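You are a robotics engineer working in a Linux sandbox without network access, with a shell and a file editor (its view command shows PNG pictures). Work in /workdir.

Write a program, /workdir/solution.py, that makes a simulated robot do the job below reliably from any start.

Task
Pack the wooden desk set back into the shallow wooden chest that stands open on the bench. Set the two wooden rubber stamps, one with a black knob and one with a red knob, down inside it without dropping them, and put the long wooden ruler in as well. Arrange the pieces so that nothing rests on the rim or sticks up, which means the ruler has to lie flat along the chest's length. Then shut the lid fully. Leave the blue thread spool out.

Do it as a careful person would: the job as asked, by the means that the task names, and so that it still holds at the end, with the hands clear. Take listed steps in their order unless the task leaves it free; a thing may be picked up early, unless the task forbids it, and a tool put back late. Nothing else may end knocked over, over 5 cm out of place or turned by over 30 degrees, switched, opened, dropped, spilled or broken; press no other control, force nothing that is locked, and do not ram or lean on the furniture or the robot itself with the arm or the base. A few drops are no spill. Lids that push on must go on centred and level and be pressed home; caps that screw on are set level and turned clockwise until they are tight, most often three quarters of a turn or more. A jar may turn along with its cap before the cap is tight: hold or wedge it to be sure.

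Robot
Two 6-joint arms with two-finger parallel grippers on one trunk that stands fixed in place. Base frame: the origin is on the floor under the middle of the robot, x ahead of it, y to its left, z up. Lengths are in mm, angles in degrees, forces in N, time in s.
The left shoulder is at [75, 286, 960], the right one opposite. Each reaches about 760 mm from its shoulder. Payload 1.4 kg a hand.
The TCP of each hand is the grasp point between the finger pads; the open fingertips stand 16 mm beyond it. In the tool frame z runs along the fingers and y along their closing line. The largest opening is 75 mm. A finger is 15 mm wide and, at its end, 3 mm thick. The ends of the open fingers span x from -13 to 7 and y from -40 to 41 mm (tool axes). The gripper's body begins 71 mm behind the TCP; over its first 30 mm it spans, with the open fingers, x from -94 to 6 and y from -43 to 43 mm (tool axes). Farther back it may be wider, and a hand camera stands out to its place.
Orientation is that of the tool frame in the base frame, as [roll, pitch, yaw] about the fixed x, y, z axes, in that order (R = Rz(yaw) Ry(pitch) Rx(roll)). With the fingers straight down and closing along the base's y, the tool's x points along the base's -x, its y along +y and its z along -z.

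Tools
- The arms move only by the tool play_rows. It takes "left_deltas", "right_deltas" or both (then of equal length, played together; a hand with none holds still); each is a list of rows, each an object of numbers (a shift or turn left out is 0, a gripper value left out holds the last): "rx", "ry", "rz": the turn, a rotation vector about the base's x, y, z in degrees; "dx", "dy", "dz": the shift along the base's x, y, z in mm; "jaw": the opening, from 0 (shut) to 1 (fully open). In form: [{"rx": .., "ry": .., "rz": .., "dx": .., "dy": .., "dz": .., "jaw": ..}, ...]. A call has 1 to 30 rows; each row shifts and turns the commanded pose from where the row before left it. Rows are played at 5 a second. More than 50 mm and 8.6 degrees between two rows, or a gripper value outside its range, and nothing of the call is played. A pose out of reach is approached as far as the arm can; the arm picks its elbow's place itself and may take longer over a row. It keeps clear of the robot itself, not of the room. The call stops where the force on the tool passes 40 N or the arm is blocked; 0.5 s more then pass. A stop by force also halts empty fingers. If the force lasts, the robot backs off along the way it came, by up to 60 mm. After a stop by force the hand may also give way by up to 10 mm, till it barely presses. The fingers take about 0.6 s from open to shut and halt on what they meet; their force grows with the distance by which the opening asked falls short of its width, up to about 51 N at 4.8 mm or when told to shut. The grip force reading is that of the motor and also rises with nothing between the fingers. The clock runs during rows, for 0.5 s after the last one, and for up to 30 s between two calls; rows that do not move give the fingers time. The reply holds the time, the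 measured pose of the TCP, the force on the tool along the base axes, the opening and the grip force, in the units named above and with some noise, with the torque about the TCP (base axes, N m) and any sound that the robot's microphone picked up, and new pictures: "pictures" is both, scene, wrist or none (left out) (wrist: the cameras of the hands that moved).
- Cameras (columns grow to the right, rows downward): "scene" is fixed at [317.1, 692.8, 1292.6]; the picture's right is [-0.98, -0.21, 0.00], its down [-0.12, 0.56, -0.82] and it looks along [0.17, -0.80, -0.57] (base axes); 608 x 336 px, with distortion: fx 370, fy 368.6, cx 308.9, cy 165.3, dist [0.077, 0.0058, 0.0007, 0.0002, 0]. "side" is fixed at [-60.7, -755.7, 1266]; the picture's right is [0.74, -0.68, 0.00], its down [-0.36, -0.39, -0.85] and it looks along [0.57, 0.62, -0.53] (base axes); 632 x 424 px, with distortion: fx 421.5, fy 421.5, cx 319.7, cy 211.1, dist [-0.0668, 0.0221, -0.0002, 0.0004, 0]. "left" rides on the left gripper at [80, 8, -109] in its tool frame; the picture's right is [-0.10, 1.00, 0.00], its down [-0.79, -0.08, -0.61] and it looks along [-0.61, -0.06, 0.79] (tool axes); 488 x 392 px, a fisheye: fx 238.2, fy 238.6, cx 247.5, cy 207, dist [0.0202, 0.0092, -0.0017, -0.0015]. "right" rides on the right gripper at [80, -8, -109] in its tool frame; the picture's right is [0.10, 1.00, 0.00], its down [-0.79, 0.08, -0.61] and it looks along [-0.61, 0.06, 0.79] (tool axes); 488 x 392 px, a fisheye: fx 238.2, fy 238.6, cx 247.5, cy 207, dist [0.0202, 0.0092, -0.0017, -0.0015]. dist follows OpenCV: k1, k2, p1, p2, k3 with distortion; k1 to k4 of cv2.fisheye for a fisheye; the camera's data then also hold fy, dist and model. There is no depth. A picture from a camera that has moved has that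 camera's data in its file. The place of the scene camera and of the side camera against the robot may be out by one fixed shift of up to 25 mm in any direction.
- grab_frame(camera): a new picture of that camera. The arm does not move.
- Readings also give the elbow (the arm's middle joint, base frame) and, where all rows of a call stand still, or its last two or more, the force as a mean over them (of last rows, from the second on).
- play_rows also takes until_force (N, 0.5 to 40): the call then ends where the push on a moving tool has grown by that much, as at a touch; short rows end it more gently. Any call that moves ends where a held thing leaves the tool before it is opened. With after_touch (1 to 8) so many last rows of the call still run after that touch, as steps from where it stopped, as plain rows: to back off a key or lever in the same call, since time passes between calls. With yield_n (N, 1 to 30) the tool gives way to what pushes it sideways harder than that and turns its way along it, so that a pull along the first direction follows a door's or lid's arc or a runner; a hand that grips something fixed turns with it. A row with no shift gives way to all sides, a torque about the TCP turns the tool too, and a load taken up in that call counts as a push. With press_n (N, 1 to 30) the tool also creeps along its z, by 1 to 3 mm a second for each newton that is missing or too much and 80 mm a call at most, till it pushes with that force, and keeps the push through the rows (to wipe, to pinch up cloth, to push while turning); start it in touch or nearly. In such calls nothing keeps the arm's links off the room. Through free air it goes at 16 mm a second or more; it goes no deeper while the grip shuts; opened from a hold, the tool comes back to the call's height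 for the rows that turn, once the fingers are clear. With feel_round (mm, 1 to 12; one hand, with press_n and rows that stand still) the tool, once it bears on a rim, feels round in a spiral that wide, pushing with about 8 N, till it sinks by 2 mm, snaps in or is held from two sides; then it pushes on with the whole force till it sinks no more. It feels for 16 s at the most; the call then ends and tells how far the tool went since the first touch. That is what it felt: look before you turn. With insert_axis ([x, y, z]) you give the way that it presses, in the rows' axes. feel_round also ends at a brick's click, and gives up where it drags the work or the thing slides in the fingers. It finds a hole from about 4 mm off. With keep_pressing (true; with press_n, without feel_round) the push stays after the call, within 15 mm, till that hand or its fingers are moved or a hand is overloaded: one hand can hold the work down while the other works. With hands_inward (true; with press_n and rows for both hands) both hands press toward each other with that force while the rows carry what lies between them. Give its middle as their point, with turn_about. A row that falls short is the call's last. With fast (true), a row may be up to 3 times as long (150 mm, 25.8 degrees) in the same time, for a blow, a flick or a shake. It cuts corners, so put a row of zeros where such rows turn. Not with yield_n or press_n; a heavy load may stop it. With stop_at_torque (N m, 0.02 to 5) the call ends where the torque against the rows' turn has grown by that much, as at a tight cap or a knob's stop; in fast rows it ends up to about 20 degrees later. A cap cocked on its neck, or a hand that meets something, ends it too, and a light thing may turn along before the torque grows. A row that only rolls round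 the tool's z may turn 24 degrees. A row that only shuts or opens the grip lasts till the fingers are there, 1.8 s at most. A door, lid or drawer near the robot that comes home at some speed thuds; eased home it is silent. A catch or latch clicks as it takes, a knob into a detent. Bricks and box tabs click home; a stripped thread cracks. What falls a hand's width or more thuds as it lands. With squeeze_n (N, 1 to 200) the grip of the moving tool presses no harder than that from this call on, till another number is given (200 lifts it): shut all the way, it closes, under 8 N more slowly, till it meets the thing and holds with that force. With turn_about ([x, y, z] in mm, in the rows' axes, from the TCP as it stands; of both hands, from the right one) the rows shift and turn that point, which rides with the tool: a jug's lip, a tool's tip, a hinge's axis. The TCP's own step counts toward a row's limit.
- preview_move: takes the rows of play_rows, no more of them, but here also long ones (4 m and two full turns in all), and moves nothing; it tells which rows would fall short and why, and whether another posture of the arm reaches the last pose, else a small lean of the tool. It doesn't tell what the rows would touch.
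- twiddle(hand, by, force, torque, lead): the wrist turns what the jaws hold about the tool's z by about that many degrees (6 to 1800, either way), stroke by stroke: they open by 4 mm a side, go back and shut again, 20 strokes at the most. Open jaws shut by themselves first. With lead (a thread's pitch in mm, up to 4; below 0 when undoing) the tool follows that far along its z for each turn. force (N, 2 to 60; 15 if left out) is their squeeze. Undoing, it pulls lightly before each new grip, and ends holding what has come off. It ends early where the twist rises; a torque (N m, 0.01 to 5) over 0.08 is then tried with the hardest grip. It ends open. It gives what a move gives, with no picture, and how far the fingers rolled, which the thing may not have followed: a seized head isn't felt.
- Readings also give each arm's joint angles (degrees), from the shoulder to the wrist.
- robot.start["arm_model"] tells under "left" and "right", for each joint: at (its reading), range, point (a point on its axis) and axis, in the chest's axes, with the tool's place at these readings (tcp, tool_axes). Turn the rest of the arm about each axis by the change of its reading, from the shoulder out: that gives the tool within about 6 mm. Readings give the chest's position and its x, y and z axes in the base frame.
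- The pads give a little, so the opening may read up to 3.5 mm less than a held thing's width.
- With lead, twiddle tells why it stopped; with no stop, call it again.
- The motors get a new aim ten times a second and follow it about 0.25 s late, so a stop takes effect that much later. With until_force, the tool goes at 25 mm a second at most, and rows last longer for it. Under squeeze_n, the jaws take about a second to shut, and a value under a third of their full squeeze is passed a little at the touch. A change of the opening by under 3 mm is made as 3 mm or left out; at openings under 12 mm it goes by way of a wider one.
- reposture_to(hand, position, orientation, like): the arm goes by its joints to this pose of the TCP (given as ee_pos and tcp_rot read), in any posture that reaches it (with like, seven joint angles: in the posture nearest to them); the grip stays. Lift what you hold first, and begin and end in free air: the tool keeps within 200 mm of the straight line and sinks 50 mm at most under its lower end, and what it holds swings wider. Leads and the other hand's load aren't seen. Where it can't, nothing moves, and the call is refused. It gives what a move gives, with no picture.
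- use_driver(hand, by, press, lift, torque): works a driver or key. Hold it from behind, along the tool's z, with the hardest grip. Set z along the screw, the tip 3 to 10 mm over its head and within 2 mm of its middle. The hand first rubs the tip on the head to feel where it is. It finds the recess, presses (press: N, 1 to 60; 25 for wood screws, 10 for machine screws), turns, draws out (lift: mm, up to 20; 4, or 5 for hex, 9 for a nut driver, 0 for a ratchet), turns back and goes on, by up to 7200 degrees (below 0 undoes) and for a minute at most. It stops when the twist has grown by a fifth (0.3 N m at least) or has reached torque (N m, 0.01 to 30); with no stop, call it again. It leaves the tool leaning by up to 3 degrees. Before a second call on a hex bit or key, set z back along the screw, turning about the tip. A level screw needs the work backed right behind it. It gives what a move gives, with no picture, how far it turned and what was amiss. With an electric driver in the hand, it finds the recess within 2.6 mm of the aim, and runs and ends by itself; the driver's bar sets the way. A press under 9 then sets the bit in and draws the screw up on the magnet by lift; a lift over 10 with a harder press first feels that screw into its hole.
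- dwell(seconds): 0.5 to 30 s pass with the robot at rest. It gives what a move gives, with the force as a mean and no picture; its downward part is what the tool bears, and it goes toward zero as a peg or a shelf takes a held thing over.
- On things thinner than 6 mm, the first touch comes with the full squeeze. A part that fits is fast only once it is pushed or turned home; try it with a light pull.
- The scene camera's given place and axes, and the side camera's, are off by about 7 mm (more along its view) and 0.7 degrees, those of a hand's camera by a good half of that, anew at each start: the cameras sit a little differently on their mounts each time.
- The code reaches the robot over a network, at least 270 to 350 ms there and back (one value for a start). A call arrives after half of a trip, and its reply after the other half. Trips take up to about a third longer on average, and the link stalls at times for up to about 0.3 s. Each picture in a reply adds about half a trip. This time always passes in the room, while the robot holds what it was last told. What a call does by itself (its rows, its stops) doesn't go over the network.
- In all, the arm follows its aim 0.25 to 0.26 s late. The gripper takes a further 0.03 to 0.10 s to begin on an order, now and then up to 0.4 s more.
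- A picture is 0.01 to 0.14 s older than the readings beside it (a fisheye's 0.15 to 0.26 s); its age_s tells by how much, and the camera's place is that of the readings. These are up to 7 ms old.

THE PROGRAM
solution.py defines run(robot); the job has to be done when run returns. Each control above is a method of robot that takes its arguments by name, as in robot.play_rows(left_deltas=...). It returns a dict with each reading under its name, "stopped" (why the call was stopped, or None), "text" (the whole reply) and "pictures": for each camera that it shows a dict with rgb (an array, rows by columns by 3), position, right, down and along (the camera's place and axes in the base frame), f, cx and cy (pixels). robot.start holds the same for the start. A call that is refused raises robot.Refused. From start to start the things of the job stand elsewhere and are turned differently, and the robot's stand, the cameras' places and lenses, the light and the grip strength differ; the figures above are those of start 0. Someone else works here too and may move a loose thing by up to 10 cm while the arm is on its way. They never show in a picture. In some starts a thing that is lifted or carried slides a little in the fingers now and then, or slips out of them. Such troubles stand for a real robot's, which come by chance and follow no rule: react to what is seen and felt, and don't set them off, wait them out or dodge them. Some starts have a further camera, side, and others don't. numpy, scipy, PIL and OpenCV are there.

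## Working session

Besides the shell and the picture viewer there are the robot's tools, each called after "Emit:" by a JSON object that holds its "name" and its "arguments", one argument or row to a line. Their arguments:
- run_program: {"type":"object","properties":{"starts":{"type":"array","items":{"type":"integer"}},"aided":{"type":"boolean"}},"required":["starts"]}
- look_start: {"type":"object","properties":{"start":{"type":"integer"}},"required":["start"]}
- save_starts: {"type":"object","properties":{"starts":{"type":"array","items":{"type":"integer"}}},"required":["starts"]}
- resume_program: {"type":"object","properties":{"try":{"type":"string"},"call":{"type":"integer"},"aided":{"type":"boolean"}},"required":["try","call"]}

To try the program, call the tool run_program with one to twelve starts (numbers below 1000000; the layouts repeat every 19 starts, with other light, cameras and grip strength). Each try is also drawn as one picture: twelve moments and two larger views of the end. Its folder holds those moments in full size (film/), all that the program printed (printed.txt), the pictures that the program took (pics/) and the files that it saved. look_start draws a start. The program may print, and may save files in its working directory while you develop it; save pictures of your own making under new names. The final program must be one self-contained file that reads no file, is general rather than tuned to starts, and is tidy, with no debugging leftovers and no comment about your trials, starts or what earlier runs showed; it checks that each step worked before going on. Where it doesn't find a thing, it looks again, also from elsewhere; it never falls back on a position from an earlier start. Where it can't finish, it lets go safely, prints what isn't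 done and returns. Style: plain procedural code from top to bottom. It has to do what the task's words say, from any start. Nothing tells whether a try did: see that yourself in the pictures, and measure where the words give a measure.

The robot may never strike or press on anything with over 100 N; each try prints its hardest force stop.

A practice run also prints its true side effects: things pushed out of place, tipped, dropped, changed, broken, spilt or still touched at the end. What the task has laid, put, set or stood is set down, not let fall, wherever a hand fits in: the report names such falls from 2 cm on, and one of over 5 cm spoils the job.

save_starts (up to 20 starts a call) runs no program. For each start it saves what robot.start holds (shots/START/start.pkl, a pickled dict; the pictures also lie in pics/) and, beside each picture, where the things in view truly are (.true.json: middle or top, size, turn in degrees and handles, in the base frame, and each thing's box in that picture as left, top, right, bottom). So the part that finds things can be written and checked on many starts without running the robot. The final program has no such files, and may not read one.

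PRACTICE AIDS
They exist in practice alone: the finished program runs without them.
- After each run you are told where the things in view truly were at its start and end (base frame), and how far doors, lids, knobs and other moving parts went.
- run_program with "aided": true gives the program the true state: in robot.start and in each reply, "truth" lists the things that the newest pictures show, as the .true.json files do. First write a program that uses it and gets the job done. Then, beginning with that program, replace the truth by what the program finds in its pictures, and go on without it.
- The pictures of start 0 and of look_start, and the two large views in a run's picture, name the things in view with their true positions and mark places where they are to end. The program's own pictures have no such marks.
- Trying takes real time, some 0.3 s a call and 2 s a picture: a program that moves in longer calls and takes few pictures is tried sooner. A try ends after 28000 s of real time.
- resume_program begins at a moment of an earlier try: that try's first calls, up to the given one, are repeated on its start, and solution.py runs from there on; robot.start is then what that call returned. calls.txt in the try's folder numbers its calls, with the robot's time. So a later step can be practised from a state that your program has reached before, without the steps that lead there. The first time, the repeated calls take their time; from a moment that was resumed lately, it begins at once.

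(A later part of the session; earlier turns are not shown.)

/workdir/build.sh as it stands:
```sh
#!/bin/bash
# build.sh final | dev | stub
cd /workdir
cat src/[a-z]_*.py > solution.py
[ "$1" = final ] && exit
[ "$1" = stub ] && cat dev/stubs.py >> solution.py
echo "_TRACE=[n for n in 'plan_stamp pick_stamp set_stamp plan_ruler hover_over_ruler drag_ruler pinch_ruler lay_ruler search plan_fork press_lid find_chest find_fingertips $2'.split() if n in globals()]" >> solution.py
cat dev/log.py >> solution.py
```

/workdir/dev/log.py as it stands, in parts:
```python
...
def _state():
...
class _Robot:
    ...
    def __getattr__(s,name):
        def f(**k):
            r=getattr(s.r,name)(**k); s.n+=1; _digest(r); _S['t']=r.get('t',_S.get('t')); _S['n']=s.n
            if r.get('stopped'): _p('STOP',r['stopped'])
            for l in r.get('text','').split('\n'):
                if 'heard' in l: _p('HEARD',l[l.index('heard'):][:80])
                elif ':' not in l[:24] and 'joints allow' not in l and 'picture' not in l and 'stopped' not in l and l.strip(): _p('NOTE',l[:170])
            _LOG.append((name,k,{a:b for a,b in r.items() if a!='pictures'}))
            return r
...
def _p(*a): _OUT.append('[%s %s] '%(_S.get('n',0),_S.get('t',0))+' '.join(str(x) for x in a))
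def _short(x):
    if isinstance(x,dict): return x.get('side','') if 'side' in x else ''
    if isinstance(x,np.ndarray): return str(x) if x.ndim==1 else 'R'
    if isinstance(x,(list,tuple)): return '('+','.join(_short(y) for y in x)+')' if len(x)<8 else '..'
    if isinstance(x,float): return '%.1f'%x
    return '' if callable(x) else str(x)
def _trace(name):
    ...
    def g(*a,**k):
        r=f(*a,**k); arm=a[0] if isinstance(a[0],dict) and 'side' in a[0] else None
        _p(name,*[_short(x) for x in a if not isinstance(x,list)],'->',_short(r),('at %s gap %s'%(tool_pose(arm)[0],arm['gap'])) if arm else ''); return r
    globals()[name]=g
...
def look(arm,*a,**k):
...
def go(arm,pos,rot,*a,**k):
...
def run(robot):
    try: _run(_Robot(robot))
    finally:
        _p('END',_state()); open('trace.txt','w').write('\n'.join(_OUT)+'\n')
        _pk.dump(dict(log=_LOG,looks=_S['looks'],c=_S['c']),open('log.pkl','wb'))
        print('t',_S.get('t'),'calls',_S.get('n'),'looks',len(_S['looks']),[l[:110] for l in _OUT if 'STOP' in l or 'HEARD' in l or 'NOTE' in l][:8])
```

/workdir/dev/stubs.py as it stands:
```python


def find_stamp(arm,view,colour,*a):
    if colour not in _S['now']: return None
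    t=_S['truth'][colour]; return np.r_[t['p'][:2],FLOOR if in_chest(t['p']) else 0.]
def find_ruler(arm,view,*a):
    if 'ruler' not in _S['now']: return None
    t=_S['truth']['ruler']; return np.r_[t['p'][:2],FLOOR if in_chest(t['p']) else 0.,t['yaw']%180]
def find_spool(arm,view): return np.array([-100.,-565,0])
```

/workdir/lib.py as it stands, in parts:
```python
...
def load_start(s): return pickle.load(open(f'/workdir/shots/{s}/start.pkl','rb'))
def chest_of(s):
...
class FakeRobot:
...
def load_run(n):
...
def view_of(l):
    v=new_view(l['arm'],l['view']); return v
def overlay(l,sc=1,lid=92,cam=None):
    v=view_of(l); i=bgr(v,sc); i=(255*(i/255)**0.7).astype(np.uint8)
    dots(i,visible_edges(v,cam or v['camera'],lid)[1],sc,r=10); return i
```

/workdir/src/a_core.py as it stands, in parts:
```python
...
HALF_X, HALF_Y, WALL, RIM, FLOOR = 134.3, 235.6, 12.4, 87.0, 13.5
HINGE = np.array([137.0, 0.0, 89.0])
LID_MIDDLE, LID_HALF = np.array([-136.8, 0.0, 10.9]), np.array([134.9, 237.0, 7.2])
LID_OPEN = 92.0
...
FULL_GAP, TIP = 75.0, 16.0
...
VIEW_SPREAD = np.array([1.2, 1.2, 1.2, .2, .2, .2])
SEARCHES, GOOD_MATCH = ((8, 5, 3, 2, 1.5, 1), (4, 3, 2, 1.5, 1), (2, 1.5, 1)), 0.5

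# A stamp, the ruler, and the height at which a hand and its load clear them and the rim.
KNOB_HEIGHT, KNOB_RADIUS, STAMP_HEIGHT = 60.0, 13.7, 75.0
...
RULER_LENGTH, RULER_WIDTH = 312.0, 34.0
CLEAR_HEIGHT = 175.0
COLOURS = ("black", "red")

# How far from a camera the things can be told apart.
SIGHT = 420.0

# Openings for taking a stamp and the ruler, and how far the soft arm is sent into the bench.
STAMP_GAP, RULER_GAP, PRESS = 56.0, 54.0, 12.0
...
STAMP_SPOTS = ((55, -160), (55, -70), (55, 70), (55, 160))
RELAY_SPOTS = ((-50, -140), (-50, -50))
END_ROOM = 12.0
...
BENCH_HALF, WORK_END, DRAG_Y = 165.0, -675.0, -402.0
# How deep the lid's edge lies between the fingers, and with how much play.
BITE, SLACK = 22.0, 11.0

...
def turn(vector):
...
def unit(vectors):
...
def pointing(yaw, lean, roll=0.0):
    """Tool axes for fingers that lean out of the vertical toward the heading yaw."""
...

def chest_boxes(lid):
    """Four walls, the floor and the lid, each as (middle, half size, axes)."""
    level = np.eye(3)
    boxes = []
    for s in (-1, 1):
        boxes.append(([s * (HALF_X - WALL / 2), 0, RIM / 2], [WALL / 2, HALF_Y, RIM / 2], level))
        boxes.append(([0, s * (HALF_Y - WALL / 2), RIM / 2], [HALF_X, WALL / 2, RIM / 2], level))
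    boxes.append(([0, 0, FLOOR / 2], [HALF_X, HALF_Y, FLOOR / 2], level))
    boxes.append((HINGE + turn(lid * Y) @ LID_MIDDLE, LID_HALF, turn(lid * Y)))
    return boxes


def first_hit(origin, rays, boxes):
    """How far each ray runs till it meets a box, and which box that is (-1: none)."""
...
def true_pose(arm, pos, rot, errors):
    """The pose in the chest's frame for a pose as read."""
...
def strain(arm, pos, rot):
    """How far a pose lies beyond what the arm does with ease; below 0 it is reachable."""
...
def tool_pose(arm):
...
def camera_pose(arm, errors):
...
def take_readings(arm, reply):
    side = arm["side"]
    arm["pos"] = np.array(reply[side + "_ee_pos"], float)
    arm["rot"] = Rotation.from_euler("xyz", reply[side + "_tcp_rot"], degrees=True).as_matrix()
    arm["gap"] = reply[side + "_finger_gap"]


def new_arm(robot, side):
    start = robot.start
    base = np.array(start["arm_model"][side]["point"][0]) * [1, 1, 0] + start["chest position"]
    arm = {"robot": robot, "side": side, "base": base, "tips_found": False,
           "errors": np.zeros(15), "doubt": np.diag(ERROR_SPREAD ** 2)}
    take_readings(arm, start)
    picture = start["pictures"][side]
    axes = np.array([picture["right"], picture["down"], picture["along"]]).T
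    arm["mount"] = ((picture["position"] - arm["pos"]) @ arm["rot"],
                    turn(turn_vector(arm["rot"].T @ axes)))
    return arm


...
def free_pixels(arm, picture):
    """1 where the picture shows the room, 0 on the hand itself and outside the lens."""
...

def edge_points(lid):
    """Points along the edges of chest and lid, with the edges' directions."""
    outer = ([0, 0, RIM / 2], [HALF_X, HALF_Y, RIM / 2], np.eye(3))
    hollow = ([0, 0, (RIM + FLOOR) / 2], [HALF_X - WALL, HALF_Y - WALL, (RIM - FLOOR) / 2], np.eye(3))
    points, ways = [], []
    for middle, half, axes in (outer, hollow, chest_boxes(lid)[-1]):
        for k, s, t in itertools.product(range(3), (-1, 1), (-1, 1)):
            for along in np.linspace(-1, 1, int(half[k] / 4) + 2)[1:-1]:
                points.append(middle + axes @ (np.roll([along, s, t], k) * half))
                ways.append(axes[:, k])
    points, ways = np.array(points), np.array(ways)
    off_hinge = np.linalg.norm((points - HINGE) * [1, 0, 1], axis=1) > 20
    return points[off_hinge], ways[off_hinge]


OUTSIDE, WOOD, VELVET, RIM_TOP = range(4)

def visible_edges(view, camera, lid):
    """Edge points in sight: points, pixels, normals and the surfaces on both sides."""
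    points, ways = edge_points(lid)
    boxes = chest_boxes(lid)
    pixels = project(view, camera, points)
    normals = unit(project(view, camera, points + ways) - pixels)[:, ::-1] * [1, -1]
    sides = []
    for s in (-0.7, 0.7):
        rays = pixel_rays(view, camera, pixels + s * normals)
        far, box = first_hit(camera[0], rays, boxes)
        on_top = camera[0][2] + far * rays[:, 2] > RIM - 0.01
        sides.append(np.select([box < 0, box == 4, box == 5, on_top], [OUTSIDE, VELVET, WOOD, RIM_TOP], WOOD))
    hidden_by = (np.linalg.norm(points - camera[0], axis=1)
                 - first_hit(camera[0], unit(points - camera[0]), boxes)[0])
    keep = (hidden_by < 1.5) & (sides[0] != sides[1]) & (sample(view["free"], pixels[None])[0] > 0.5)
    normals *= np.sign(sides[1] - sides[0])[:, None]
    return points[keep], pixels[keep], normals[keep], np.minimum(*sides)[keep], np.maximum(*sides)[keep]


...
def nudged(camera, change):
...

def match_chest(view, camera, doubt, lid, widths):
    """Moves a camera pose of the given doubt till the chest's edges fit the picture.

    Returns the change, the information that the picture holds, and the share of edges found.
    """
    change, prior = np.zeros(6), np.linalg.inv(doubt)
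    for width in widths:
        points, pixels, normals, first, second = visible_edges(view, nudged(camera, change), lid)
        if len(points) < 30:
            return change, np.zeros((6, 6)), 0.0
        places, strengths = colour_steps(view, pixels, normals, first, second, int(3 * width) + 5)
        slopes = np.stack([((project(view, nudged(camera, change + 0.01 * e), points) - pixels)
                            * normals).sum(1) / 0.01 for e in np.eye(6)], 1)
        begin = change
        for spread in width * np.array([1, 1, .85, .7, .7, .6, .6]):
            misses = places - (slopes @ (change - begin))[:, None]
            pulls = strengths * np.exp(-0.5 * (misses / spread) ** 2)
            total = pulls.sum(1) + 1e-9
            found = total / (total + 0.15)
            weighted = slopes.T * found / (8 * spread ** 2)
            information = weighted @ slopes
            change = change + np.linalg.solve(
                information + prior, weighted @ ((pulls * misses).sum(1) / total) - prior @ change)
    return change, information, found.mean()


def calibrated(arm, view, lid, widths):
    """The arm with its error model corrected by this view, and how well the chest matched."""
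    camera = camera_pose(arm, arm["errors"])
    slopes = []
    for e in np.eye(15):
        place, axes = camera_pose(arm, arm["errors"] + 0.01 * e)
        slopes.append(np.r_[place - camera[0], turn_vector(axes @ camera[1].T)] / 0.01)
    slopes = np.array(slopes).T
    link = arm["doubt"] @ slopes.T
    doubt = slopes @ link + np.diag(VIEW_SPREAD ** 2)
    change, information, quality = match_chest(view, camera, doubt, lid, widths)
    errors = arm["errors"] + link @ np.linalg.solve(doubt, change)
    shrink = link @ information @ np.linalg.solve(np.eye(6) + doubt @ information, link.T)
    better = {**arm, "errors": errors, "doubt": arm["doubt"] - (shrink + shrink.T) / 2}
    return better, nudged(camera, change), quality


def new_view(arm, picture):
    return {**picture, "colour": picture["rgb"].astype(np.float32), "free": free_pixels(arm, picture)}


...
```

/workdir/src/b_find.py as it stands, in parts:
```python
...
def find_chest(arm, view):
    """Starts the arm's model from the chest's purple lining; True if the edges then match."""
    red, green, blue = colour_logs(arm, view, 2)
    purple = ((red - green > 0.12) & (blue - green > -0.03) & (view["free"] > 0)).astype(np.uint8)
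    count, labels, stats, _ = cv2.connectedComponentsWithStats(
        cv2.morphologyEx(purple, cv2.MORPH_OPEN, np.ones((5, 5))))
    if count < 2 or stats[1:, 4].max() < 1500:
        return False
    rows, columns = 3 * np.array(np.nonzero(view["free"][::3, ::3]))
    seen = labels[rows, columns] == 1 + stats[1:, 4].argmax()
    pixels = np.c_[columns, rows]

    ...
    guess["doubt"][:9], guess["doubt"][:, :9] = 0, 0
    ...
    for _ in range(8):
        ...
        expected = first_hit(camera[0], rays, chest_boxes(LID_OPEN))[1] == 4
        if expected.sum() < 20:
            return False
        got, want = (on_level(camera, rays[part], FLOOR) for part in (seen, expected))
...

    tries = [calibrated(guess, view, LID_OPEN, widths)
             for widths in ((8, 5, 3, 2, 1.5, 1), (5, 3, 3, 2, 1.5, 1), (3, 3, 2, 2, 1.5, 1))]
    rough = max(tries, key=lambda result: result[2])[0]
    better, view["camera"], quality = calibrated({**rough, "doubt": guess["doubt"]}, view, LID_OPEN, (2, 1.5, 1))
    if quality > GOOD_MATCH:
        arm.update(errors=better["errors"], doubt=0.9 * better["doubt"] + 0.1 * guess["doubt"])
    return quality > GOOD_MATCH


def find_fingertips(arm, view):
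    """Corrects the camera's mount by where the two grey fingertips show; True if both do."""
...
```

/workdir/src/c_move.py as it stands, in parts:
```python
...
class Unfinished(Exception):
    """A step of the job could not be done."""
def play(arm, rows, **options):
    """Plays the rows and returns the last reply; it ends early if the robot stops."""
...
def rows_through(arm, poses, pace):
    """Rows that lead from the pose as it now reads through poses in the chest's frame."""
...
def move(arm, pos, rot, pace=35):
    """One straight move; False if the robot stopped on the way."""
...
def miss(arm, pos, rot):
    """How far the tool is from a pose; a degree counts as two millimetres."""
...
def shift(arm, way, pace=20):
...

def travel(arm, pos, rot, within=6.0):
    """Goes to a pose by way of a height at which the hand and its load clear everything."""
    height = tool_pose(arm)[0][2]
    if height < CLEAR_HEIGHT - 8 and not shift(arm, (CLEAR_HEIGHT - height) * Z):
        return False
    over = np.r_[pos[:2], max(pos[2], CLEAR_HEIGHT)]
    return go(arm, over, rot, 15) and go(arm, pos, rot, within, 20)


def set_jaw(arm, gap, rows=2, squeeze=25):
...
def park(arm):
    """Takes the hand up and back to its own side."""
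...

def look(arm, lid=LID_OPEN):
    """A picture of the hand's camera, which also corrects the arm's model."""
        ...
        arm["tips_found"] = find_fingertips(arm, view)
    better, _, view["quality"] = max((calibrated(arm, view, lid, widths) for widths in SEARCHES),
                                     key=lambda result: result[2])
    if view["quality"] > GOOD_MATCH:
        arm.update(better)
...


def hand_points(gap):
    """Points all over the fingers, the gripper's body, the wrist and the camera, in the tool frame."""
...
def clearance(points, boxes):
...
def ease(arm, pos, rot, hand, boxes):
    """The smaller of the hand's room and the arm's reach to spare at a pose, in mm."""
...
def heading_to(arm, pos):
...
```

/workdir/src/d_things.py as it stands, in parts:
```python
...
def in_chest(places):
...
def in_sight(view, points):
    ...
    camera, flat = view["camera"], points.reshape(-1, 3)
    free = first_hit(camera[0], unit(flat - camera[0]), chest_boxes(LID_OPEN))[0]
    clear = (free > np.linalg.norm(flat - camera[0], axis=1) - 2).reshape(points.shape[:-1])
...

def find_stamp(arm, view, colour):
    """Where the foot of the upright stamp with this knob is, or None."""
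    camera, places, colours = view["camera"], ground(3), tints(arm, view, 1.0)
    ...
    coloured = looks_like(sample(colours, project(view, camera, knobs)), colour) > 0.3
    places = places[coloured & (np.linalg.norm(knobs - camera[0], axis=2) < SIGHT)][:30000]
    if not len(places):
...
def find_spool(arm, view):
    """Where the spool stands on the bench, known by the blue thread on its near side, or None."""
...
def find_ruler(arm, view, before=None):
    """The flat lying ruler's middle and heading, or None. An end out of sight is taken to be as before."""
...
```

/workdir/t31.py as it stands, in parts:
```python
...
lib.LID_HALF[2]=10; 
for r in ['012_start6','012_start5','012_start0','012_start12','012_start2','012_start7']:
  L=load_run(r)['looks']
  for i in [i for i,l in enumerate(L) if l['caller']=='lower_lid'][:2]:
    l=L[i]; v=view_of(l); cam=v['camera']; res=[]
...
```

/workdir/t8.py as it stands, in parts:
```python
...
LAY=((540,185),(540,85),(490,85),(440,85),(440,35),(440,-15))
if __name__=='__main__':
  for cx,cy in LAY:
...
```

```bash
cd /workdir && cat > t32.py <<'E'
import lib
from lib import *
def replay(r,verbose=False):
    R=load_run(r); s=int(r.split('start')[1]); st=load_start(s%19) if s<19 else None; c=R['c']
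    out=[]
    for side in('left','right'):
        arm=new_arm(FakeRobot(st),side); v=new_view(arm,st['pictures'][side]); arm['tips_found']=find_fingertips(arm,v); ok=find_chest(arm,v)
        hist=[(arm['errors'][6:9]+c).copy()]; qs=[]; inn=[]
        for l in R['looks']:
            if l['arm']['side']!=side or l['truth'].get('lid',92)<91 or np.abs(l['truth']['chest'][0]).max()>1: continue
            for k in('pos','rot','gap'): arm[k]=l['arm'][k]
            class Rb:
                def play_rows(s,**k):
                    return {'stopped':None,'pictures':{side:{k:x for k,x in l['view'].items() if k not in('camera','quality')}},side+'_ee_pos':l['arm']['pos'],side+'_tcp_rot':Rotation.from_matrix(l['arm']['rot']).as_euler('xyz',degrees=True),side+'_finger_gap':l['arm']['gap']}
            arm['robot']=Rb(); p0=tool_pose(arm)[0]; v=look(arm); qs.append(v['quality']); inn.append(np.linalg.norm(tool_pose(arm)[0]-p0)); hist.append(arm['errors'][6:9]+c)
            if l['caller']=='lower_lid': inn[-1]*=-1
        print('%-11s %-5s'%(r,side),int(ok),'start',hist[0].round(),'3',hist[3].round(),'end',hist[-1].round(),'q',' '.join('%d'%(100*q) for q in qs[:3]),'mean %.3f'%np.mean([q for q in qs if q>.5]),'inn',' '.join('%d'%x for x in inn[3:] if abs(x)>3 or x<0),flush=True)
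if __name__=='__main__':
    for a in sys.argv[1:]:
        if '=' in a: exec(a,lib.__dict__)
    for r in ['012_start6','012_start5','012_start0','012_start12','012_start2','012_start7']: replay(r)
E
python3 t32.py > /tmp/a.txt &
mkdir -p /tmp/w && python3 - <<'E'
import time; time.sleep(3)
s=open('/workdir/src/a_core.py').read()
old=s[s.index("        far, box = first_hit(camera[0], rays, boxes)\n"):s.index("    hidden_by = ")]
new='''        far, box = first_hit(camera[0], rays, boxes)
        on_top = first_hit(camera[0] + 0.05 * Z, rays, boxes)[0] > far + 0.045
        sides.append(np.select([box < 0, box == 4, on_top], [OUTSIDE, VELVET, RIM_TOP], WOOD))
'''
s=s.replace(old,new).replace("np.array([134.9, 237.0, 7.2])","np.array([135.5, 237.0, 10.0])")
open('/workdir/src/a_core.py','w').write(s)
E
python3 t32.py > /tmp/b.txt; wait; cat /tmp/a.txt; echo; cat /tmp/b.txt
```

```text
012_start6  left  1 start [-17. -28.   4.] 3 [-41. -29.   7.] end [-28.   0.  10.] q 59 54 48 mean 0.603 inn -10
012_start6  right 1 start [-7. -4.  8.] 3 [ 3. -6.  4.] end [8. 1. 3.] q 78 68 65 mean 0.731 inn 4
012_start5  left  1 start [-8.  6.  6.] 3 [-0. 13.  6.] end [-6.  7.  4.] q 76 59 58 mean 0.693 inn -3 -1
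012_start5  right 1 start [-3. -8. 16.] 3 [ 2. -9.  5.] end [ 4. -2.  5.] q 76 66 66 mean 0.700 inn 3
012_start0  left  1 start [-9.  1.  2.] 3 [11. 13.  1.] end [11.  3.  0.] q 72 67 69 mean 0.701 inn 6 0 0
012_start0  right 1 start [ -3. -11.   3.] 3 [ 6. -7. -1.] end [6. 1. 1.] q 66 65 64 mean 0.703 inn 
012_start12 left  1 start [ 1. 18.  4.] 3 [11.  8.  2.] end [10.  2.  2.] q 80 73 70 mean 0.744 inn -2 0
012_start12 right 1 start [-5.  6. 17.] 3 [-1. -5.  2.] end [ 1. -3.  1.] q 78 67 73 mean 0.708 inn 
012_start2  left  1 start [-6.  1.  4.] 3 [-4.  3.  2.] end [1. 1. 0.] q 77 73 78 mean 0.725 inn 3 0 0
012_start2  right 1 start [-10.  -1.   6.] 3 [-5. -3.  0.] end [ 1. -0.  4.] q 74 68 67 mean 0.701 inn 
012_start7  left  1 start [-26.  -2.   3.] 3 [-11.   9.   3.] end [-11.   9.   3.] q 78 62 70 mean 0.703 inn 
012_start7  right 1 start [ 11. -23.   6.] 3 [ 5. -4. -1.] end [ 5.  7. -1.] q 73 66 74 mean 0.724 inn 4 0 0

012_start6  left  1 start [-21.  -4.  -1.] 3 [ 4. 14.  2.] end [1. 8. 2.] q 79 64 76 mean 0.746 inn -1
012_start6  right 1 start [-12. -11.  -6.] 3 [-4. -1.  3.] end [7. 2. 2.] q 75 69 65 mean 0.739 inn 4
012_start5  left  1 start [-15. -10.  -1.] 3 [-0. 14.  6.] end [-5.  6.  6.] q 76 58 59 mean 0.694 inn -3 0
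012_start5  right 1 start [-15. -13.  -2.] 3 [-5. -4.  4.] end [ 2. -1.  5.] q 73 67 66 mean 0.711 inn 4
012_start0  left  1 start [-9.  1.  2.] 3 [10. 14.  0.] end [ 7.  3. -3.] q 70 65 68 mean 0.699 inn 7 -1 0
012_start0  right 1 start [ -3. -15.  -4.] 3 [ 2. -3. -1.] end [6. 0. 1.] q 66 67 64 mean 0.704 inn 
012_start12 left  1 start [  0. -11.   0.] 3 [11.  9.  2.] end [ 6.  5. -0.] q 78 72 70 mean 0.745 inn -3 -1
012_start12 right 1 start [-13.  -1.  -2.] 3 [-6.  1.  3.] end [-1. -1.  1.] q 77 68 73 mean 0.704 inn 3
012_start2  left  1 start [-6.  2.  4.] 3 [-3.  5.  4.] end [-0.  1. -2.] q 75 73 78 mean 0.729 inn 4 -1 0
012_start2  right 1 start [-11.  -3.   5.] 3 [-6. -3. -0.] end [ 0. -2.  4.] q 73 68 66 mean 0.700 inn 
012_start7  left  1 start [-26.  -2.   3.] 3 [-12.   8.   3.] end [-12.   8.   3.] q 77 61 69 mean 0.697 inn 
012_start7  right 1 start [  3. -33.  -8.] 3 [-2.  1. -3.] end [ 4.  6. -4.] q 70 67 73 mean 0.722 inn 3 0 0
```

```bash
cd /workdir && cp -r src src_old_$(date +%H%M) && python3 - <<'E'
def sub(f,*pairs):
    s=open(f).read()
    for a,b in pairs:
        assert a in s,(f,a); s=s.replace(a,b)
    open(f,'w').write(s)
sub('src/a_core.py',
 ("SEARCHES, GOOD_MATCH = ((8, 5, 3, 2, 1.5, 1), (4, 3, 2, 1.5, 1), (2, 1.5, 1)), 0.5\n",
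  """
# Widths in pixels of the searches for the chest's edges, and the shares of edges that make a match.
SEARCHES = ((8, 5, 3, 2, 1.5, 1), (4, 3, 2, 1.5, 1), (2, 1.5, 1))
FAIR_MATCH, GOOD_MATCH = 0.5, 0.62
"""),
 ("BITE, SLACK = 22.0, 11.0","BITE, SLACK = 22.0, 13.0"),
 ("# How far from a camera the things can be told apart.\nSIGHT = 420.0\n",
  """# How far from a camera the things can be told apart, and where the hands look for them.
SIGHT = 420.0
CHEST_LOOKOUTS = (("right", 20, -100), ("left", 20, 60), ("left", -60, -40), ("right", -70, -130), ("left", -70, 130))
BENCH_LOOKOUTS = (("right", -60, -400), ("right", 20, -500), ("right", 20, -330), ("right", -130, -450),
                  ("left", -20, 380))
"""))
sub('src/b_find.py',
 ('''"""Starts the arm's model from the chest's purple lining; True if the edges then match."""''',
  '''"""Starts the arm's model anew from the chest's purple lining, if the edges then match better."""'''),
 ("    if count < 2 or stats[1:, 4].max() < 1500:\n        return False","    if count < 2 or stats[1:, 4].max() < 1500:\n        return"),
 ("        if expected.sum() < 20:\n            return False","        if expected.sum() < 20:\n            return"),
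 ('''    better, view["camera"], quality = calibrated({**rough, "doubt": guess["doubt"]}, view, LID_OPEN, (2, 1.5, 1))
    if quality > GOOD_MATCH:
        arm.update(errors=better["errors"], doubt=0.9 * better["doubt"] + 0.1 * guess["doubt"])
    return quality > GOOD_MATCH
''','''    better, quality = calibrated({**rough, "doubt": guess["doubt"]}, view, LID_OPEN, SEARCHES[-1])
    if quality > max(FAIR_MATCH, view["quality"] + 0.1):
        arm.update(errors=better["errors"], doubt=0.9 * better["doubt"] + 0.1 * guess["doubt"])
        view.update(quality=quality, camera=camera_pose(arm, arm["errors"]))
'''),
 ("key=lambda result: result[2])[0]","key=lambda result: result[1])[0]"))
sub('src/a_core.py',("    return better, nudged(camera, change), quality","    return better, quality"),
 ('''"free": free_pixels(arm, picture)}''','''"free": free_pixels(arm, picture), "quality": 0.0}'''),
 ('''    return {**picture, "colour"''','''    return {**picture, "colour"'''))
sub('src/c_move.py',
 ('''def look(arm, lid=LID_OPEN):''','def look(arm):'),
 ('''    better, _, view["quality"] = max((calibrated(arm, view, lid, widths) for widths in SEARCHES),
                                     key=lambda result: result[2])
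    if view["quality"] > GOOD_MATCH:''','''    better, view["quality"] = max((calibrated(arm, view, widths) for widths in SEARCHES),
                                  key=lambda result: result[1])
    if view["quality"] > FAIR_MATCH:'''))
import re
for f in('src/a_core.py','src/b_find.py','src/d_things.py'):
    s=open(f).read()
    s=s.replace("view, LID_OPEN, ","view, ").replace("def calibrated(arm, view, lid, widths)","def calibrated(arm, view, widths)").replace("doubt, lid, widths","doubt, widths").replace("nudged(camera, change), lid)","nudged(camera, change))").replace("def visible_edges(view, camera, lid)","def visible_edges(view, camera)").replace("edge_points(lid)","edge_points()").replace("def chest_boxes(lid)","def chest_boxes()").replace("chest_boxes(lid)","chest_boxes()").replace("chest_boxes(LID_OPEN)","chest_boxes()").replace("boxes.append((HINGE + turn(lid * Y) @ LID_MIDDLE, LID_HALF, turn(lid * Y)))","boxes.append((HINGE + turn(LID_OPEN * Y) @ LID_MIDDLE, LID_HALF, turn(LID_OPEN * Y)))").replace("the floor and the lid, each","the floor and the open lid, each")
    open(f,'w').write(s)
sub('src/d_things.py',
 ('''def find_stamp(arm, view, colour):
    """Where the foot of the upright stamp with this knob is, or None."""''','''def find_stamp(arm, view, colour, before=None):
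    """Where the foot of the upright stamp with this knob is, near where it was before, or None."""'''),
 ('''    places = places[coloured & (np''','''    if before is not None:
        coloured &= np.linalg.norm(places - before, axis=2) < 130
    places = places[coloured & (np'''))
sub('lib.py',("visible_edges(v,cam or v['camera'],lid)","visible_edges(v,cam or v['camera'])"),("v=new_view(l['arm'],l['view']); return v","v=new_view(l['arm'],l['view']); v['quality']=l['view']['quality']; return v"))
E
cat > src/e_job.py <<'E'


# ------------------------------------------------------------------ looking about

def obstacles(things, without=None):
    """The chest's walls and lid, the end of the work area and the upright things, as boxes."""
    boxes = chest_boxes()
    boxes[4] = ([0, WORK_END - 100, 0], [400, 100, 250], np.eye(3))
    for name in (*COLOURS, "spool"):
        if name != without and things[name] is not None:
            boxes.append((things[name], [17, 17, 45 if name == "spool" else STAMP_HEIGHT], np.eye(3)))
    return boxes


def take_turn(arms, arm):
    """Clears the work area for this arm."""
    for other in arms.values():
        if other is not arm:
            park(other)


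def look_at(arms, arm, x, y, height=210, swing=0, lean=5):
    """A view of a place from well above, or from as near to that as the arm gets."""
    take_turn(arms, arm)
    heading = heading_to(arm, np.array([x, y, 0.0]))
    for back in range(0, 400, 20):
        pos = np.array([x, y, height]) - back * turn(heading * Z) @ X
        rot = pointing(heading + swing, max(lean, min(back / 2, 20)))
        if strain(arm, pos, rot) < 0:
            break
    travel(arm, pos, rot, 15)
    view = look(arm)
    if view["quality"] < GOOD_MATCH and abs(y) < HALF_Y:
        find_chest(arm, view)
    return view


def seek_chest(arms, arm):
    """Looks ahead from one place after another till the chest is recognised."""
    take_turn(arms, arm)
    rise(arm)
    for ahead, inward, lean in ((220, 150, 5), (260, 230, 15), (260, 30, 15), (300, 130, 25)):
        pos = arm["base"] + [ahead, -inward * np.sign(arm["base"][1]), 20]
        go(arm, *true_pose(arm, pos, pointing(0, lean), arm["errors"]), 20)
        view = look(arm)
        find_chest(arm, view)
        if view["quality"] > FAIR_MATCH:
            return
    raise Unfinished("the open chest is nowhere to be seen")


def get_bearings(arms, arm):
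    """Learns the arm's errors from views of the whole chest, with the wrist turned between them."""
    side = np.sign(arm["base"][1])
    poses = ((-60, 120, 330, 0, 5), (-60, 200, 250, -50, 15), (-50, 150, 220, 0, 25))
    for _ in range(3):
        views = [look_at(arms, arm, x, y * side, height, swing * side, lean) for x, y, height, swing, lean in poses]
        if min(view["quality"] for view in views[1:]) > FAIR_MATCH:
            return
        seek_chest(arms, arm)
    raise Unfinished("the chest is not seen clearly enough")


def note(arm, view, things, names):
    """Updates the places of these things and of the spool from a view; returns those not seen."""
    spool, unseen = find_spool(arm, view), []
    if spool is not None:
        things["spool"] = spool
    for name in names:
        seen = find_ruler(arm, view, things[name]) if name == "ruler" else find_stamp(arm, view, name, things[name])
        if seen is None:
            unseen.append(name)
        else:
            things[name] = seen
    return unseen


def survey(arms, things, names, lookouts):
    """Looks from one place after another till these things are seen; the rest count as lost."""
    for side, x, y in lookouts:
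        if names:
            names = note(arms[side], look_at(arms, arms[side], x, y), things, names)
    things.update(dict.fromkeys(names))


def look_back(arm, things, name):
    """Lifts the hand and sees where the thing now is."""
    rise(arm)
    if note(arm, look(arm), things, [name]):
        things[name] = None


def still_there(arm, things, name):
    """Looks again from close by; True if the thing is about where it was thought to be."""
    before = things[name]
    return not note(arm, look(arm), things, [name]) and np.linalg.norm(things[name] - before) < 25


# ------------------------------------------------------------------ carrying

def grip(arm, width, squeeze):
    """Shuts the fingers; True if they hold something of this width."""
    set_jaw(arm, 0, 1, squeeze)
    play(arm, [{"dx": 0.0}] * 2)
    return abs(arm["gap"] - width) < 3.5


def lower(arm, height):
    """Lets the hand down to a height, or till what it holds stands on something."""
    for _ in range(4):
        above = tool_pose(arm)[0][2] - height
        if above < 1.5 or not shift(arm, -(above + 4) * Z, 4) or tool_pose(arm)[0][2] - height > above - 1:
            return


def carry(arms, arm, pos, rot, approach):
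    """Brings the held thing to a pose by way of these offsets, or failing that back to where it was."""
    goals = [(pos, rot, approach)] * 3 + [(*tool_pose(arm), ((0, 0, 60), (0, 0, 12)))]
    shift(arm, 40 * Z, 8)
    for pos, rot, approach in goals:
        if play(arm, [{"dx": 0.0}]) and arm["gap"] < 10:
            return
        if not travel(arm, pos + approach[0], rot):
            continue
        if in_chest(pos) and look(arm)["quality"] < FAIR_MATCH:
            get_bearings(arms, arm)
        elif all(go(arm, pos + offset, rot, 2.5, 12) for offset in approach[1:]):
            break
    lower(arm, pos[2])


# ------------------------------------------------------------------ stamps

def knob_hold(arm, place, lean, boxes):
    """The easiest tool axes for holding a stamp that stands at this place, with their ease."""
    hand, pos = hand_points(STAMP_GAP), place + KNOB_HEIGHT * Z
    holds = [(swing, pointing(heading_to(arm, place) + swing, lean)) for swing in range(-75, 76, 15)]
    return max(((ease(arm, pos, rot, hand, boxes) - abs(swing) / 15, rot) for swing, rot in holds),
               key=lambda hold: hold[0])


def plan_stamp(arms, things, colour):
    """Arm, axes at the pick, spot and axes there; a spot for the other arm if none is final."""
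    boxes, place = obstacles(things, colour), things[colour]
    others = [things[c] for c in COLOURS if c != colour and things[c] is not None]
    plans = []
    for arm, lean in itertools.product(arms.values(), (20, 28, 35)):
        pick_ease, pick = knob_hold(arm, place, lean, boxes)
        for x, y in (*STAMP_SPOTS, *RELAY_SPOTS) if pick_ease > 0 else ():
            spot = np.array([x, y, FLOOR])
            if all(np.linalg.norm(spot - taken) > 80 for taken in (place, *others)):
                put_ease, put = knob_hold(arm, spot, lean, boxes)
                worth = min(pick_ease, put_ease) + pick_ease / 10 + (20 if (x, y) in STAMP_SPOTS else 0)
                if put_ease > 8:
                    plans.append((worth, arm, pick, spot, put))
    if not plans:
        raise Unfinished(f"the {colour} stamp is out of reach")
    return max(plans, key=lambda plan: plan[0])[1:]


def pick_stamp(arm, things, colour, rot):
    """Closes in on the knob, looking again at each stage, and grips it; True if it is held."""
    set_jaw(arm, STAMP_GAP)
    if not travel(arm, things[colour] + (KNOB_HEIGHT + 90) * Z, rot):
        return False
    for height in (35, 0, 0, 0):
        if not still_there(arm, things, colour):
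            return False
        pos = things[colour] + (KNOB_HEIGHT + height) * Z
        if miss(arm, pos, rot) < 4:
            break
        if not go(arm, np.r_[pos[:2], tool_pose(arm)[0][2]], rot, 4, 15) or not go(arm, pos, rot, 2, 15):
            return False
    return grip(arm, 2 * KNOB_RADIUS, 25)


def stamp_packed(place):
    return place is not None and in_chest(place) and place[0] > STAMP_SPOTS[0][0] - 20


def pack_stamp(arms, things, colour):
    for _ in range(8):
        if things[colour] is None:
            survey(arms, things, [colour], BENCH_LOOKOUTS[:1] + CHEST_LOOKOUTS + BENCH_LOOKOUTS[1:])
        if things[colour] is None:
            raise Unfinished(f"the {colour} stamp is nowhere to be seen")
        if stamp_packed(things[colour]):
            return
        arm, pick, spot, put = plan_stamp(arms, things, colour)
        take_turn(arms, arm)
        if pick_stamp(arm, things, colour, pick):
            held_at = tool_pose(arm)[0][2] - things[colour][2]
            carry(arms, arm, spot + held_at * Z, put, ((0, 0, 30), (0, 0, 12)))
            things[colour] = spot
        set_jaw(arm, STAMP_GAP, 4)
        look_back(arm, things, colour)
    raise Unfinished(f"the {colour} stamp is not in its place")


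# ------------------------------------------------------------------ ruler

def ruler_line(ruler):
    """Points along the middle of a ruler, which is given as x, y, z and heading."""
    return ruler[:3] + np.linspace(-0.5, 0.5, 25)[:, None] * RULER_LENGTH * (turn(ruler[3] * Z) @ X)


def pinch_pose(ruler, off, lean, roll=0.0):
    """The pose that has the fingertips at the edges of a ruler, off its middle by so much."""
    rot = pointing(ruler[3], lean, -roll)
    return ruler[:3] - off * turn(ruler[3] * Z) @ X - TIP * rot[:, 2], rot


def laying(roll):
    """Where the ruler is let go when the hand is rolled toward the robot by so much."""
    return np.array([-58 + 1.3 * roll, WALL - HALF_Y + END_ROOM + RULER_LENGTH / 2,
                     FLOOR + 3 + RULER_WIDTH / 2 * np.sin(np.radians(roll)), 90])


def plan_ruler(arm, things):
    """Where to take the ruler from, how to pinch it, and the roll for laying it down."""
    hand, boxes, ruler = hand_points(RULER_GAP), obstacles(things), things["ruler"]
    narrow = hand_points(RULER_WIDTH + 10)
    goals = [np.array([x, DRAG_Y, 0, heading]) for x in range(-50, 51, 10) for heading in (90, 80)]
    places = [ruler] + [goal for goal in goals if clearance(ruler_line(goal), boxes[4:]) > RULER_WIDTH / 2 + 12]
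    plans = []
    for off, lean in ((40, 5), (60, 10), (80, 15), (100, 20)):
        put_ease, roll = max((min(ease(arm, *pinch_pose(laying(roll), off, lean, roll), narrow, boxes), 13)
                              - roll / 10, roll) for roll in range(0, 31, 5))
        for place in places if put_ease > 3 else ():
            pick_ease = ease(arm, *pinch_pose(place - [0, 0, PRESS, 0], off, lean), hand, boxes)
            effort = 0 if place is ruler else 10 + np.linalg.norm((place - ruler) * [1, 1, 0, 3]) / 10
            if pick_ease > (4 if place is ruler else 13):
                plans.append((min(pick_ease, 13) + 2 * put_ease - effort - off / 50, place, off, lean, roll))
    if not plans:
        raise Unfinished("the ruler cannot be brought into the chest")
    return max(plans, key=lambda plan: plan[0])[1:]


def hover_over_ruler(arm, things, pose_at):
    """Closes in on the ruler till the fingertips hang just over it; False if it has moved."""
    pos, rot = pose_at(things["ruler"])
    if not travel(arm, pos + 70 * Z, rot):
        return False
    for _ in range(3):
        if not still_there(arm, things, "ruler"):
            return False
        pos, rot = pose_at(things["ruler"])
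        if miss(arm, pos + 14 * Z, rot) < 4:
            return True
        go(arm, pos + 14 * Z, rot, 2, 15)
    return miss(arm, pos + 14 * Z, rot) < 6


def drag_ruler(arm, things, goal):
    """Draws the ruler over the bench with both fingertips on its top."""
    def pose_at(ruler):
        for lean in (25, 32, 38, 44):
            rot = pointing(ruler[3] - 90, lean)
            pos = ruler[:3] + 3 * Z - TIP * rot[:, 2]
            if strain(arm, pos - PRESS * Z, rot) < -5:
                break
        return pos, rot

    set_jaw(arm, FULL_GAP)
    if hover_over_ruler(arm, things, pose_at):
        pos, rot = pose_at(things["ruler"])
        way, spin = goal[:3] - things["ruler"][:3], turn((goal[3] - things["ruler"][3]) * Z)
        tip = TIP * rot[:, 2]
        poses = [(pos - PRESS * Z, rot), (pos + tip + way - spin @ tip - PRESS * Z, spin @ rot)]
        play(arm, rows_through(arm, poses, 8))
        shift(arm, 40 * Z, 10)
        things["ruler"] = goal


def pinch_ruler(arm, things, off, lean):
    """Takes the ruler by its long edges; True if it is held."""
    set_jaw(arm, RULER_GAP)
    if not hover_over_ruler(arm, things, lambda ruler: pinch_pose(ruler, off, lean)):
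        return False
    shift(arm, -(14 + PRESS) * Z, 6)
    return grip(arm, RULER_WIDTH - 1, 40)


def ruler_packed(ruler):
    return ruler is not None and in_chest(ruler_line(ruler)[1:-1]).all() and abs(ruler[3] - 90) < 20


def pack_ruler(arms, things):
    arm = arms["right"]
    for _ in range(10):
        if things["ruler"] is None:
            survey(arms, things, ["ruler"], BENCH_LOOKOUTS[:1] + CHEST_LOOKOUTS + BENCH_LOOKOUTS[1:])
        if things["ruler"] is None:
            raise Unfinished("the ruler is nowhere to be seen")
        if ruler_packed(things["ruler"]):
            return
        take_turn(arms, arm)
        place, off, lean, roll = plan_ruler(arm, things)
        if place is not things["ruler"]:
            drag_ruler(arm, things, place)
        elif pinch_ruler(arm, things, off, lean):
            carry(arms, arm, *pinch_pose(laying(roll), off, lean, roll), ((0, 25, 110), (0, 25, 60), (0, 0, 14)))
            things["ruler"] = laying(roll)
        set_jaw(arm, max(arm["gap"], RULER_WIDTH + 10), 3)
        look_back(arm, things, "ruler")
    raise Unfinished("the ruler is not in the chest")


# ------------------------------------------------------------------ lid

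def fork(rot, y, lid):
    """The place and opening at which the lid's free edge lies loosely between the fingers."""
    inward, _, outward = turn(lid * Y).T
    along = unit(rot[:, 2] * [1, 0, 1])
    side, across = np.sign(along @ outward), np.cross(along, Y)
    gap = (2 * LID_HALF[2] + SLACK + BITE * abs(along @ outward)) / (along @ inward)
    corner = HINGE + turn(lid * Y) @ (LID_MIDDLE + LID_HALF * [-1, 0, side]) + y * Y
    return corner + BITE * along - side * (gap - SLACK) / 2 * across - TIP * rot[:, 2], gap


def fork_on_rim(rot, y, gap, x):
    """The place at which the lower fingertip bears lightly on the front rim, at this x."""
    across = np.cross(unit(rot[:, 2] * [1, 0, 1]), Y)
    return np.array([x, y, RIM + 4]) + gap / 2 * across - TIP * rot[:, 2]


def plan_fork(arms):
    """The arm, tool axes and place along the lid that reach best through its whole swing."""
    plans = []
    for arm, lean, tilt, y in itertools.product(arms.values(), (37, 41, 45), (-10, -20), (70, 110, 150, 190)):
        side = np.sign(arm["base"][1])
        rot = turn(-lean * Y) @ pointing(-90 * side, tilt)
        path = [fork(rot, y * side, lid)[0] for lid in (LID_OPEN, 60, 45, 30, 15)]
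        path += [path[0] + 55 * Z, fork_on_rim(rot, y * side, 60, -HALF_X - 16)]
        plans.append((max(-8, *(strain(arm, pos, rot) for pos in path)) - lean / 2, arm, rot, y * side))
    return min(plans, key=lambda plan: plan[0])[1:]


def straddle_lid(arm, rot, y):
    """Brings the open fingers down on both sides of the lid's free edge; True if they got there."""
    set_jaw(arm, FULL_GAP)
    pos = fork(rot, y, LID_OPEN)[0] - 2 * X
    for offset in ([-60, 0, 70], [-10, 0, 70]):
        if not travel(arm, pos + offset, rot) or look(arm)["quality"] < FAIR_MATCH:
            return False
    return go(arm, pos + 35 * Z, rot, 3, 12) and go(arm, pos, rot, 4, 10)


def lower_lid(arm, rot, y):
    """Swings the lid down between the fingers, then lets it slide off the lower one."""
    for lid in (88, 82, 76, 70, 62, 54, 46, 38, 30, 22, 15, 9, 5):
        pos, gap = fork(rot, y, lid)
        if gap > arm["gap"]:
            set_jaw(arm, gap, 1)
        move(arm, pos, rot, 10)
        set_jaw(arm, gap, 1)
    move(arm, fork_on_rim(rot, y, arm["gap"], 6 - HALF_X), rot, 2)
    shift(arm, [-42, 0, -3], 1.5)
    move(arm, np.array([15 - HALF_X, y, CLEAR_HEIGHT + 10]), turn(25 * Y) @ rot, 15)


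def press_lid(arm, y):
    """Presses lightly on the lid near its free edge; returns how far above shut the fingers stop."""
    top = np.array([-90, y, HINGE[2] + LID_MIDDLE[2] + LID_HALF[2]])
    rot = min((pointing(heading_to(arm, top), lean) for lean in (5, 15, 25)), key=lambda axes: strain(arm, top, axes))
    set_jaw(arm, 20)
    travel(arm, top - TIP * rot[:, 2] + 60 * Z, rot)
    move(arm, top - TIP * rot[:, 2] - 22 * Z, rot, 6)
    pos, rot = tool_pose(arm)
    shift(arm, 70 * Z)
    return (pos + TIP * rot[:, 2] - top)[2]


def shut_lid(arms):
    for _ in range(3):
        arm, rot, y = plan_fork(arms)
        take_turn(arms, arm)
        if straddle_lid(arm, rot, y):
            lower_lid(arm, rot, y)
            height = press_lid(arm, y)
            if height > 12:
                raise Unfinished("something keeps the lid from shutting")
            if height > -8:
                return
        shift(arm, [-40, 0, 60])
        get_bearings(arms, arm)
    raise Unfinished("the lid is still open")


# ------------------------------------------------------------------ the job

def pack(arms):
    """Puts the stamps and the ruler in, till a look into the chest shows all three in place."""
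    things = dict.fromkeys((*COLOURS, "ruler", "spool"))
    survey(arms, things, [*COLOURS, "ruler"], BENCH_LOOKOUTS)
    for _ in range(3):
        for colour in COLOURS:
            pack_stamp(arms, things, colour)
        pack_ruler(arms, things)
        survey(arms, things, [*COLOURS, "ruler"], CHEST_LOOKOUTS)
        if ruler_packed(things["ruler"]) and all(stamp_packed(things[colour]) for colour in COLOURS):
            return
    raise Unfinished("the pieces do not all lie in the chest")


def run(robot):
    arms = {side: new_arm(robot, side) for side in ("left", "right")}
    try:
        for side, arm in arms.items():
            view = new_view(arm, robot.start["pictures"][side])
            arm["tips_found"] = find_fingertips(arm, view)
            find_chest(arm, view)
            if view["quality"] < FAIR_MATCH:
                seek_chest(arms, arm)
        for arm in arms.values():
            get_bearings(arms, arm)
        pack(arms)
        shut_lid(arms)
        print("Done: the stamps and the ruler are in the chest, and its lid is shut.")
    except (Unfinished, robot.Refused) as reason:
        print(f"Not done: {reason}; the lid is not shut.")
    for arm in arms.values():
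        park(arm)
E
python3 - <<'E'
def sub(f,*pairs):
    s=open(f).read()
    for a,b in pairs:
        assert a in s,(f,a); s=s.replace(a,b)
    open(f,'w').write(s)
sub('/workdir/src/c_move.py',
('''def travel(arm, pos, rot, within=6.0):
    """Goes to a pose by way of a height at which the hand and its load clear everything."""
    height = tool_pose(arm)[0][2]
    if height < CLEAR_HEIGHT - 8 and not shift(arm, (CLEAR_HEIGHT - height) * Z):
        return False
    over = np.r_[pos[:2], max(pos[2], CLEAR_HEIGHT)]
    return go(arm, over, rot, 15) and go(arm, pos, rot, within, 20)
''','''def rise(arm):
    """Lifts the hand to a height at which it and its load clear everything."""
    height = tool_pose(arm)[0][2]
    return height > CLEAR_HEIGHT - 8 or shift(arm, (CLEAR_HEIGHT - height) * Z)


def travel(arm, pos, rot, within=6.0):
    """Goes up, across and down to a pose; True if it is reached."""
    over = np.r_[pos[:2], max(pos[2], CLEAR_HEIGHT)]
    return rise(arm) and go(arm, over, rot, 15) and go(arm, pos, rot, within, 20)
'''),
('''        height = tool_pose(arm)[0][2]
        shift(arm, max(CLEAR_HEIGHT - height, 0) * Z)
''','''        rise(arm)
'''))
sub('/workdir/build.sh',("set_stamp","carry lower"),("lay_ruler search","straddle_lid lower_lid find_stamp find_ruler"))
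sub('/workdir/dev/log.py',
("if isinstance(x,dict): return x.get('side','') if 'side' in x else ''","if isinstance(x,dict): return x['side'] if 'side' in x else ('%.2f/%.2f'%(x.get('dbg',0),x.get('dbg2',0)) if 'rgb' in x else '')"),
("if arm else ''); return r","if arm and 'find' not in name else ''); return r"),
("            if r.get('stopped'): _p('STOP',r['stopped'])\n","            if r.get('stopped'): _p('STOP',r['stopped'][8:90],_state())\n            _watch()\n"),
("_OUT=[]\n","""_OUT=[]
def _watch():
    t=_S['truth']; old=_S.setdefault('old',{})
    for n in('black','red','ruler'):
        if n in t:
            o=old.get(n); old[n]=t[n]
            if o and o['foot']<15 and t[n]['foot']<15 and np.linalg.norm(o['p']-t[n]['p'])>15: _p('MOVED',n,o['p'][:2],t[n]['p'][:2],t[n]['yaw'])
            if o and t[n]['tilt']>14 and abs(o['tilt']-t[n]['tilt'])>6 and n!='ruler': _p('TILT',n,t[n]['tilt'])
"""),
("if 'STOP' in l or 'HEARD' in l or 'NOTE' in l][:8]","if any(w in l for w in('STOP','HEARD','NOTE','MOVED','TILT'))][:8]"))
E
./build.sh dev && python3 -c "import solution" && sed -i 's/ok=find_chest(arm,v)/find_chest(arm,v); ok=v["quality"]>.5/' t32.py && cat > t33.py <<'E'
from lib import *
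for s in range(19):
    st=load_start(s); c=chest_of(s); o=str(s)
    for side in('left','right'):
        arm=new_arm(FakeRobot(st),side); v=new_view(arm,st['pictures'][side]); f=find_fingertips(arm,v); find_chest(arm,v)
        o+='  %s %d q%.2f %s'%(side,f,v['quality'],(arm['errors'][6:9]+c).round())
    print(o)
E
python3 t33.py
```

```text
0  left 1 q0.79 [-9.  1.  2.]  right 1 q0.70 [ -3. -15.  -4.]
1  left 1 q0.66 [ 7. 24.  2.]  right 1 q0.65 [ 8. -3. -7.]
2  left 1 q0.77 [-6.  2.  4.]  right 1 q0.70 [-11.  -3.   5.]
3  left 1 q0.76 [16.  8.  0.]  right 1 q0.61 [-25.   9.  -7.]
4  left 1 q0.72 [-12.  -4.   0.]  right 1 q0.72 [-21.   3.  -0.]
5  left 1 q0.63 [-15. -10.  -1.]  right 1 q0.63 [-15. -13.  -2.]
6  left 1 q0.69 [-21.  -4.  -1.]  right 1 q0.64 [-12. -11.  -6.]
7  left 1 q0.73 [-26.  -2.   3.]  right 0 q0.68 [  3. -33.  -8.]
8  left 1 q0.80 [-1. 11.  1.]  right 1 q0.78 [  9. -19.  -1.]
9  left 1 q0.78 [-23.  -2.   4.]  right 1 q0.73 [ 13. -10.  -3.]
10  left 1 q0.65 [-14.  14.   4.]  right 1 q0.61 [ -3. -11.  -4.]
11  left 1 q0.69 [-2. 11.  2.]  right 1 q0.71 [-43.   2.  -2.]
12  left 1 q0.75 [  0. -11.   0.]  right 1 q0.71 [-13.  -1.  -2.]
13  left 1 q0.81 [-4. 14.  1.]  right 1 q0.71 [-12. -12.  -4.]
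14  left 1 q0.77 [-18.  12.   4.]  right 1 q0.76 [ 9. -8. -1.]
15  left 1 q0.63 [-27. -16.   1.]  right 1 q0.60 [ 2. -8. -5.]
16  left 1 q0.69 [-39. -32.  -2.]  right 1 q0.55 [ 9. -6. -4.]
17  left 1 q0.76 [-3. 23.  5.]  right 1 q0.67 [-12.  10.  -7.]
18  left 1 q0.78 [ 0. 22.  1.]  right 1 q0.73 [-6.  5. -0.]
```

```bash
cd /workdir && ./build.sh dev && grep -c "" solution.py && python3 -c "import solution; print('ok')"
```

```text
1242
ok
```

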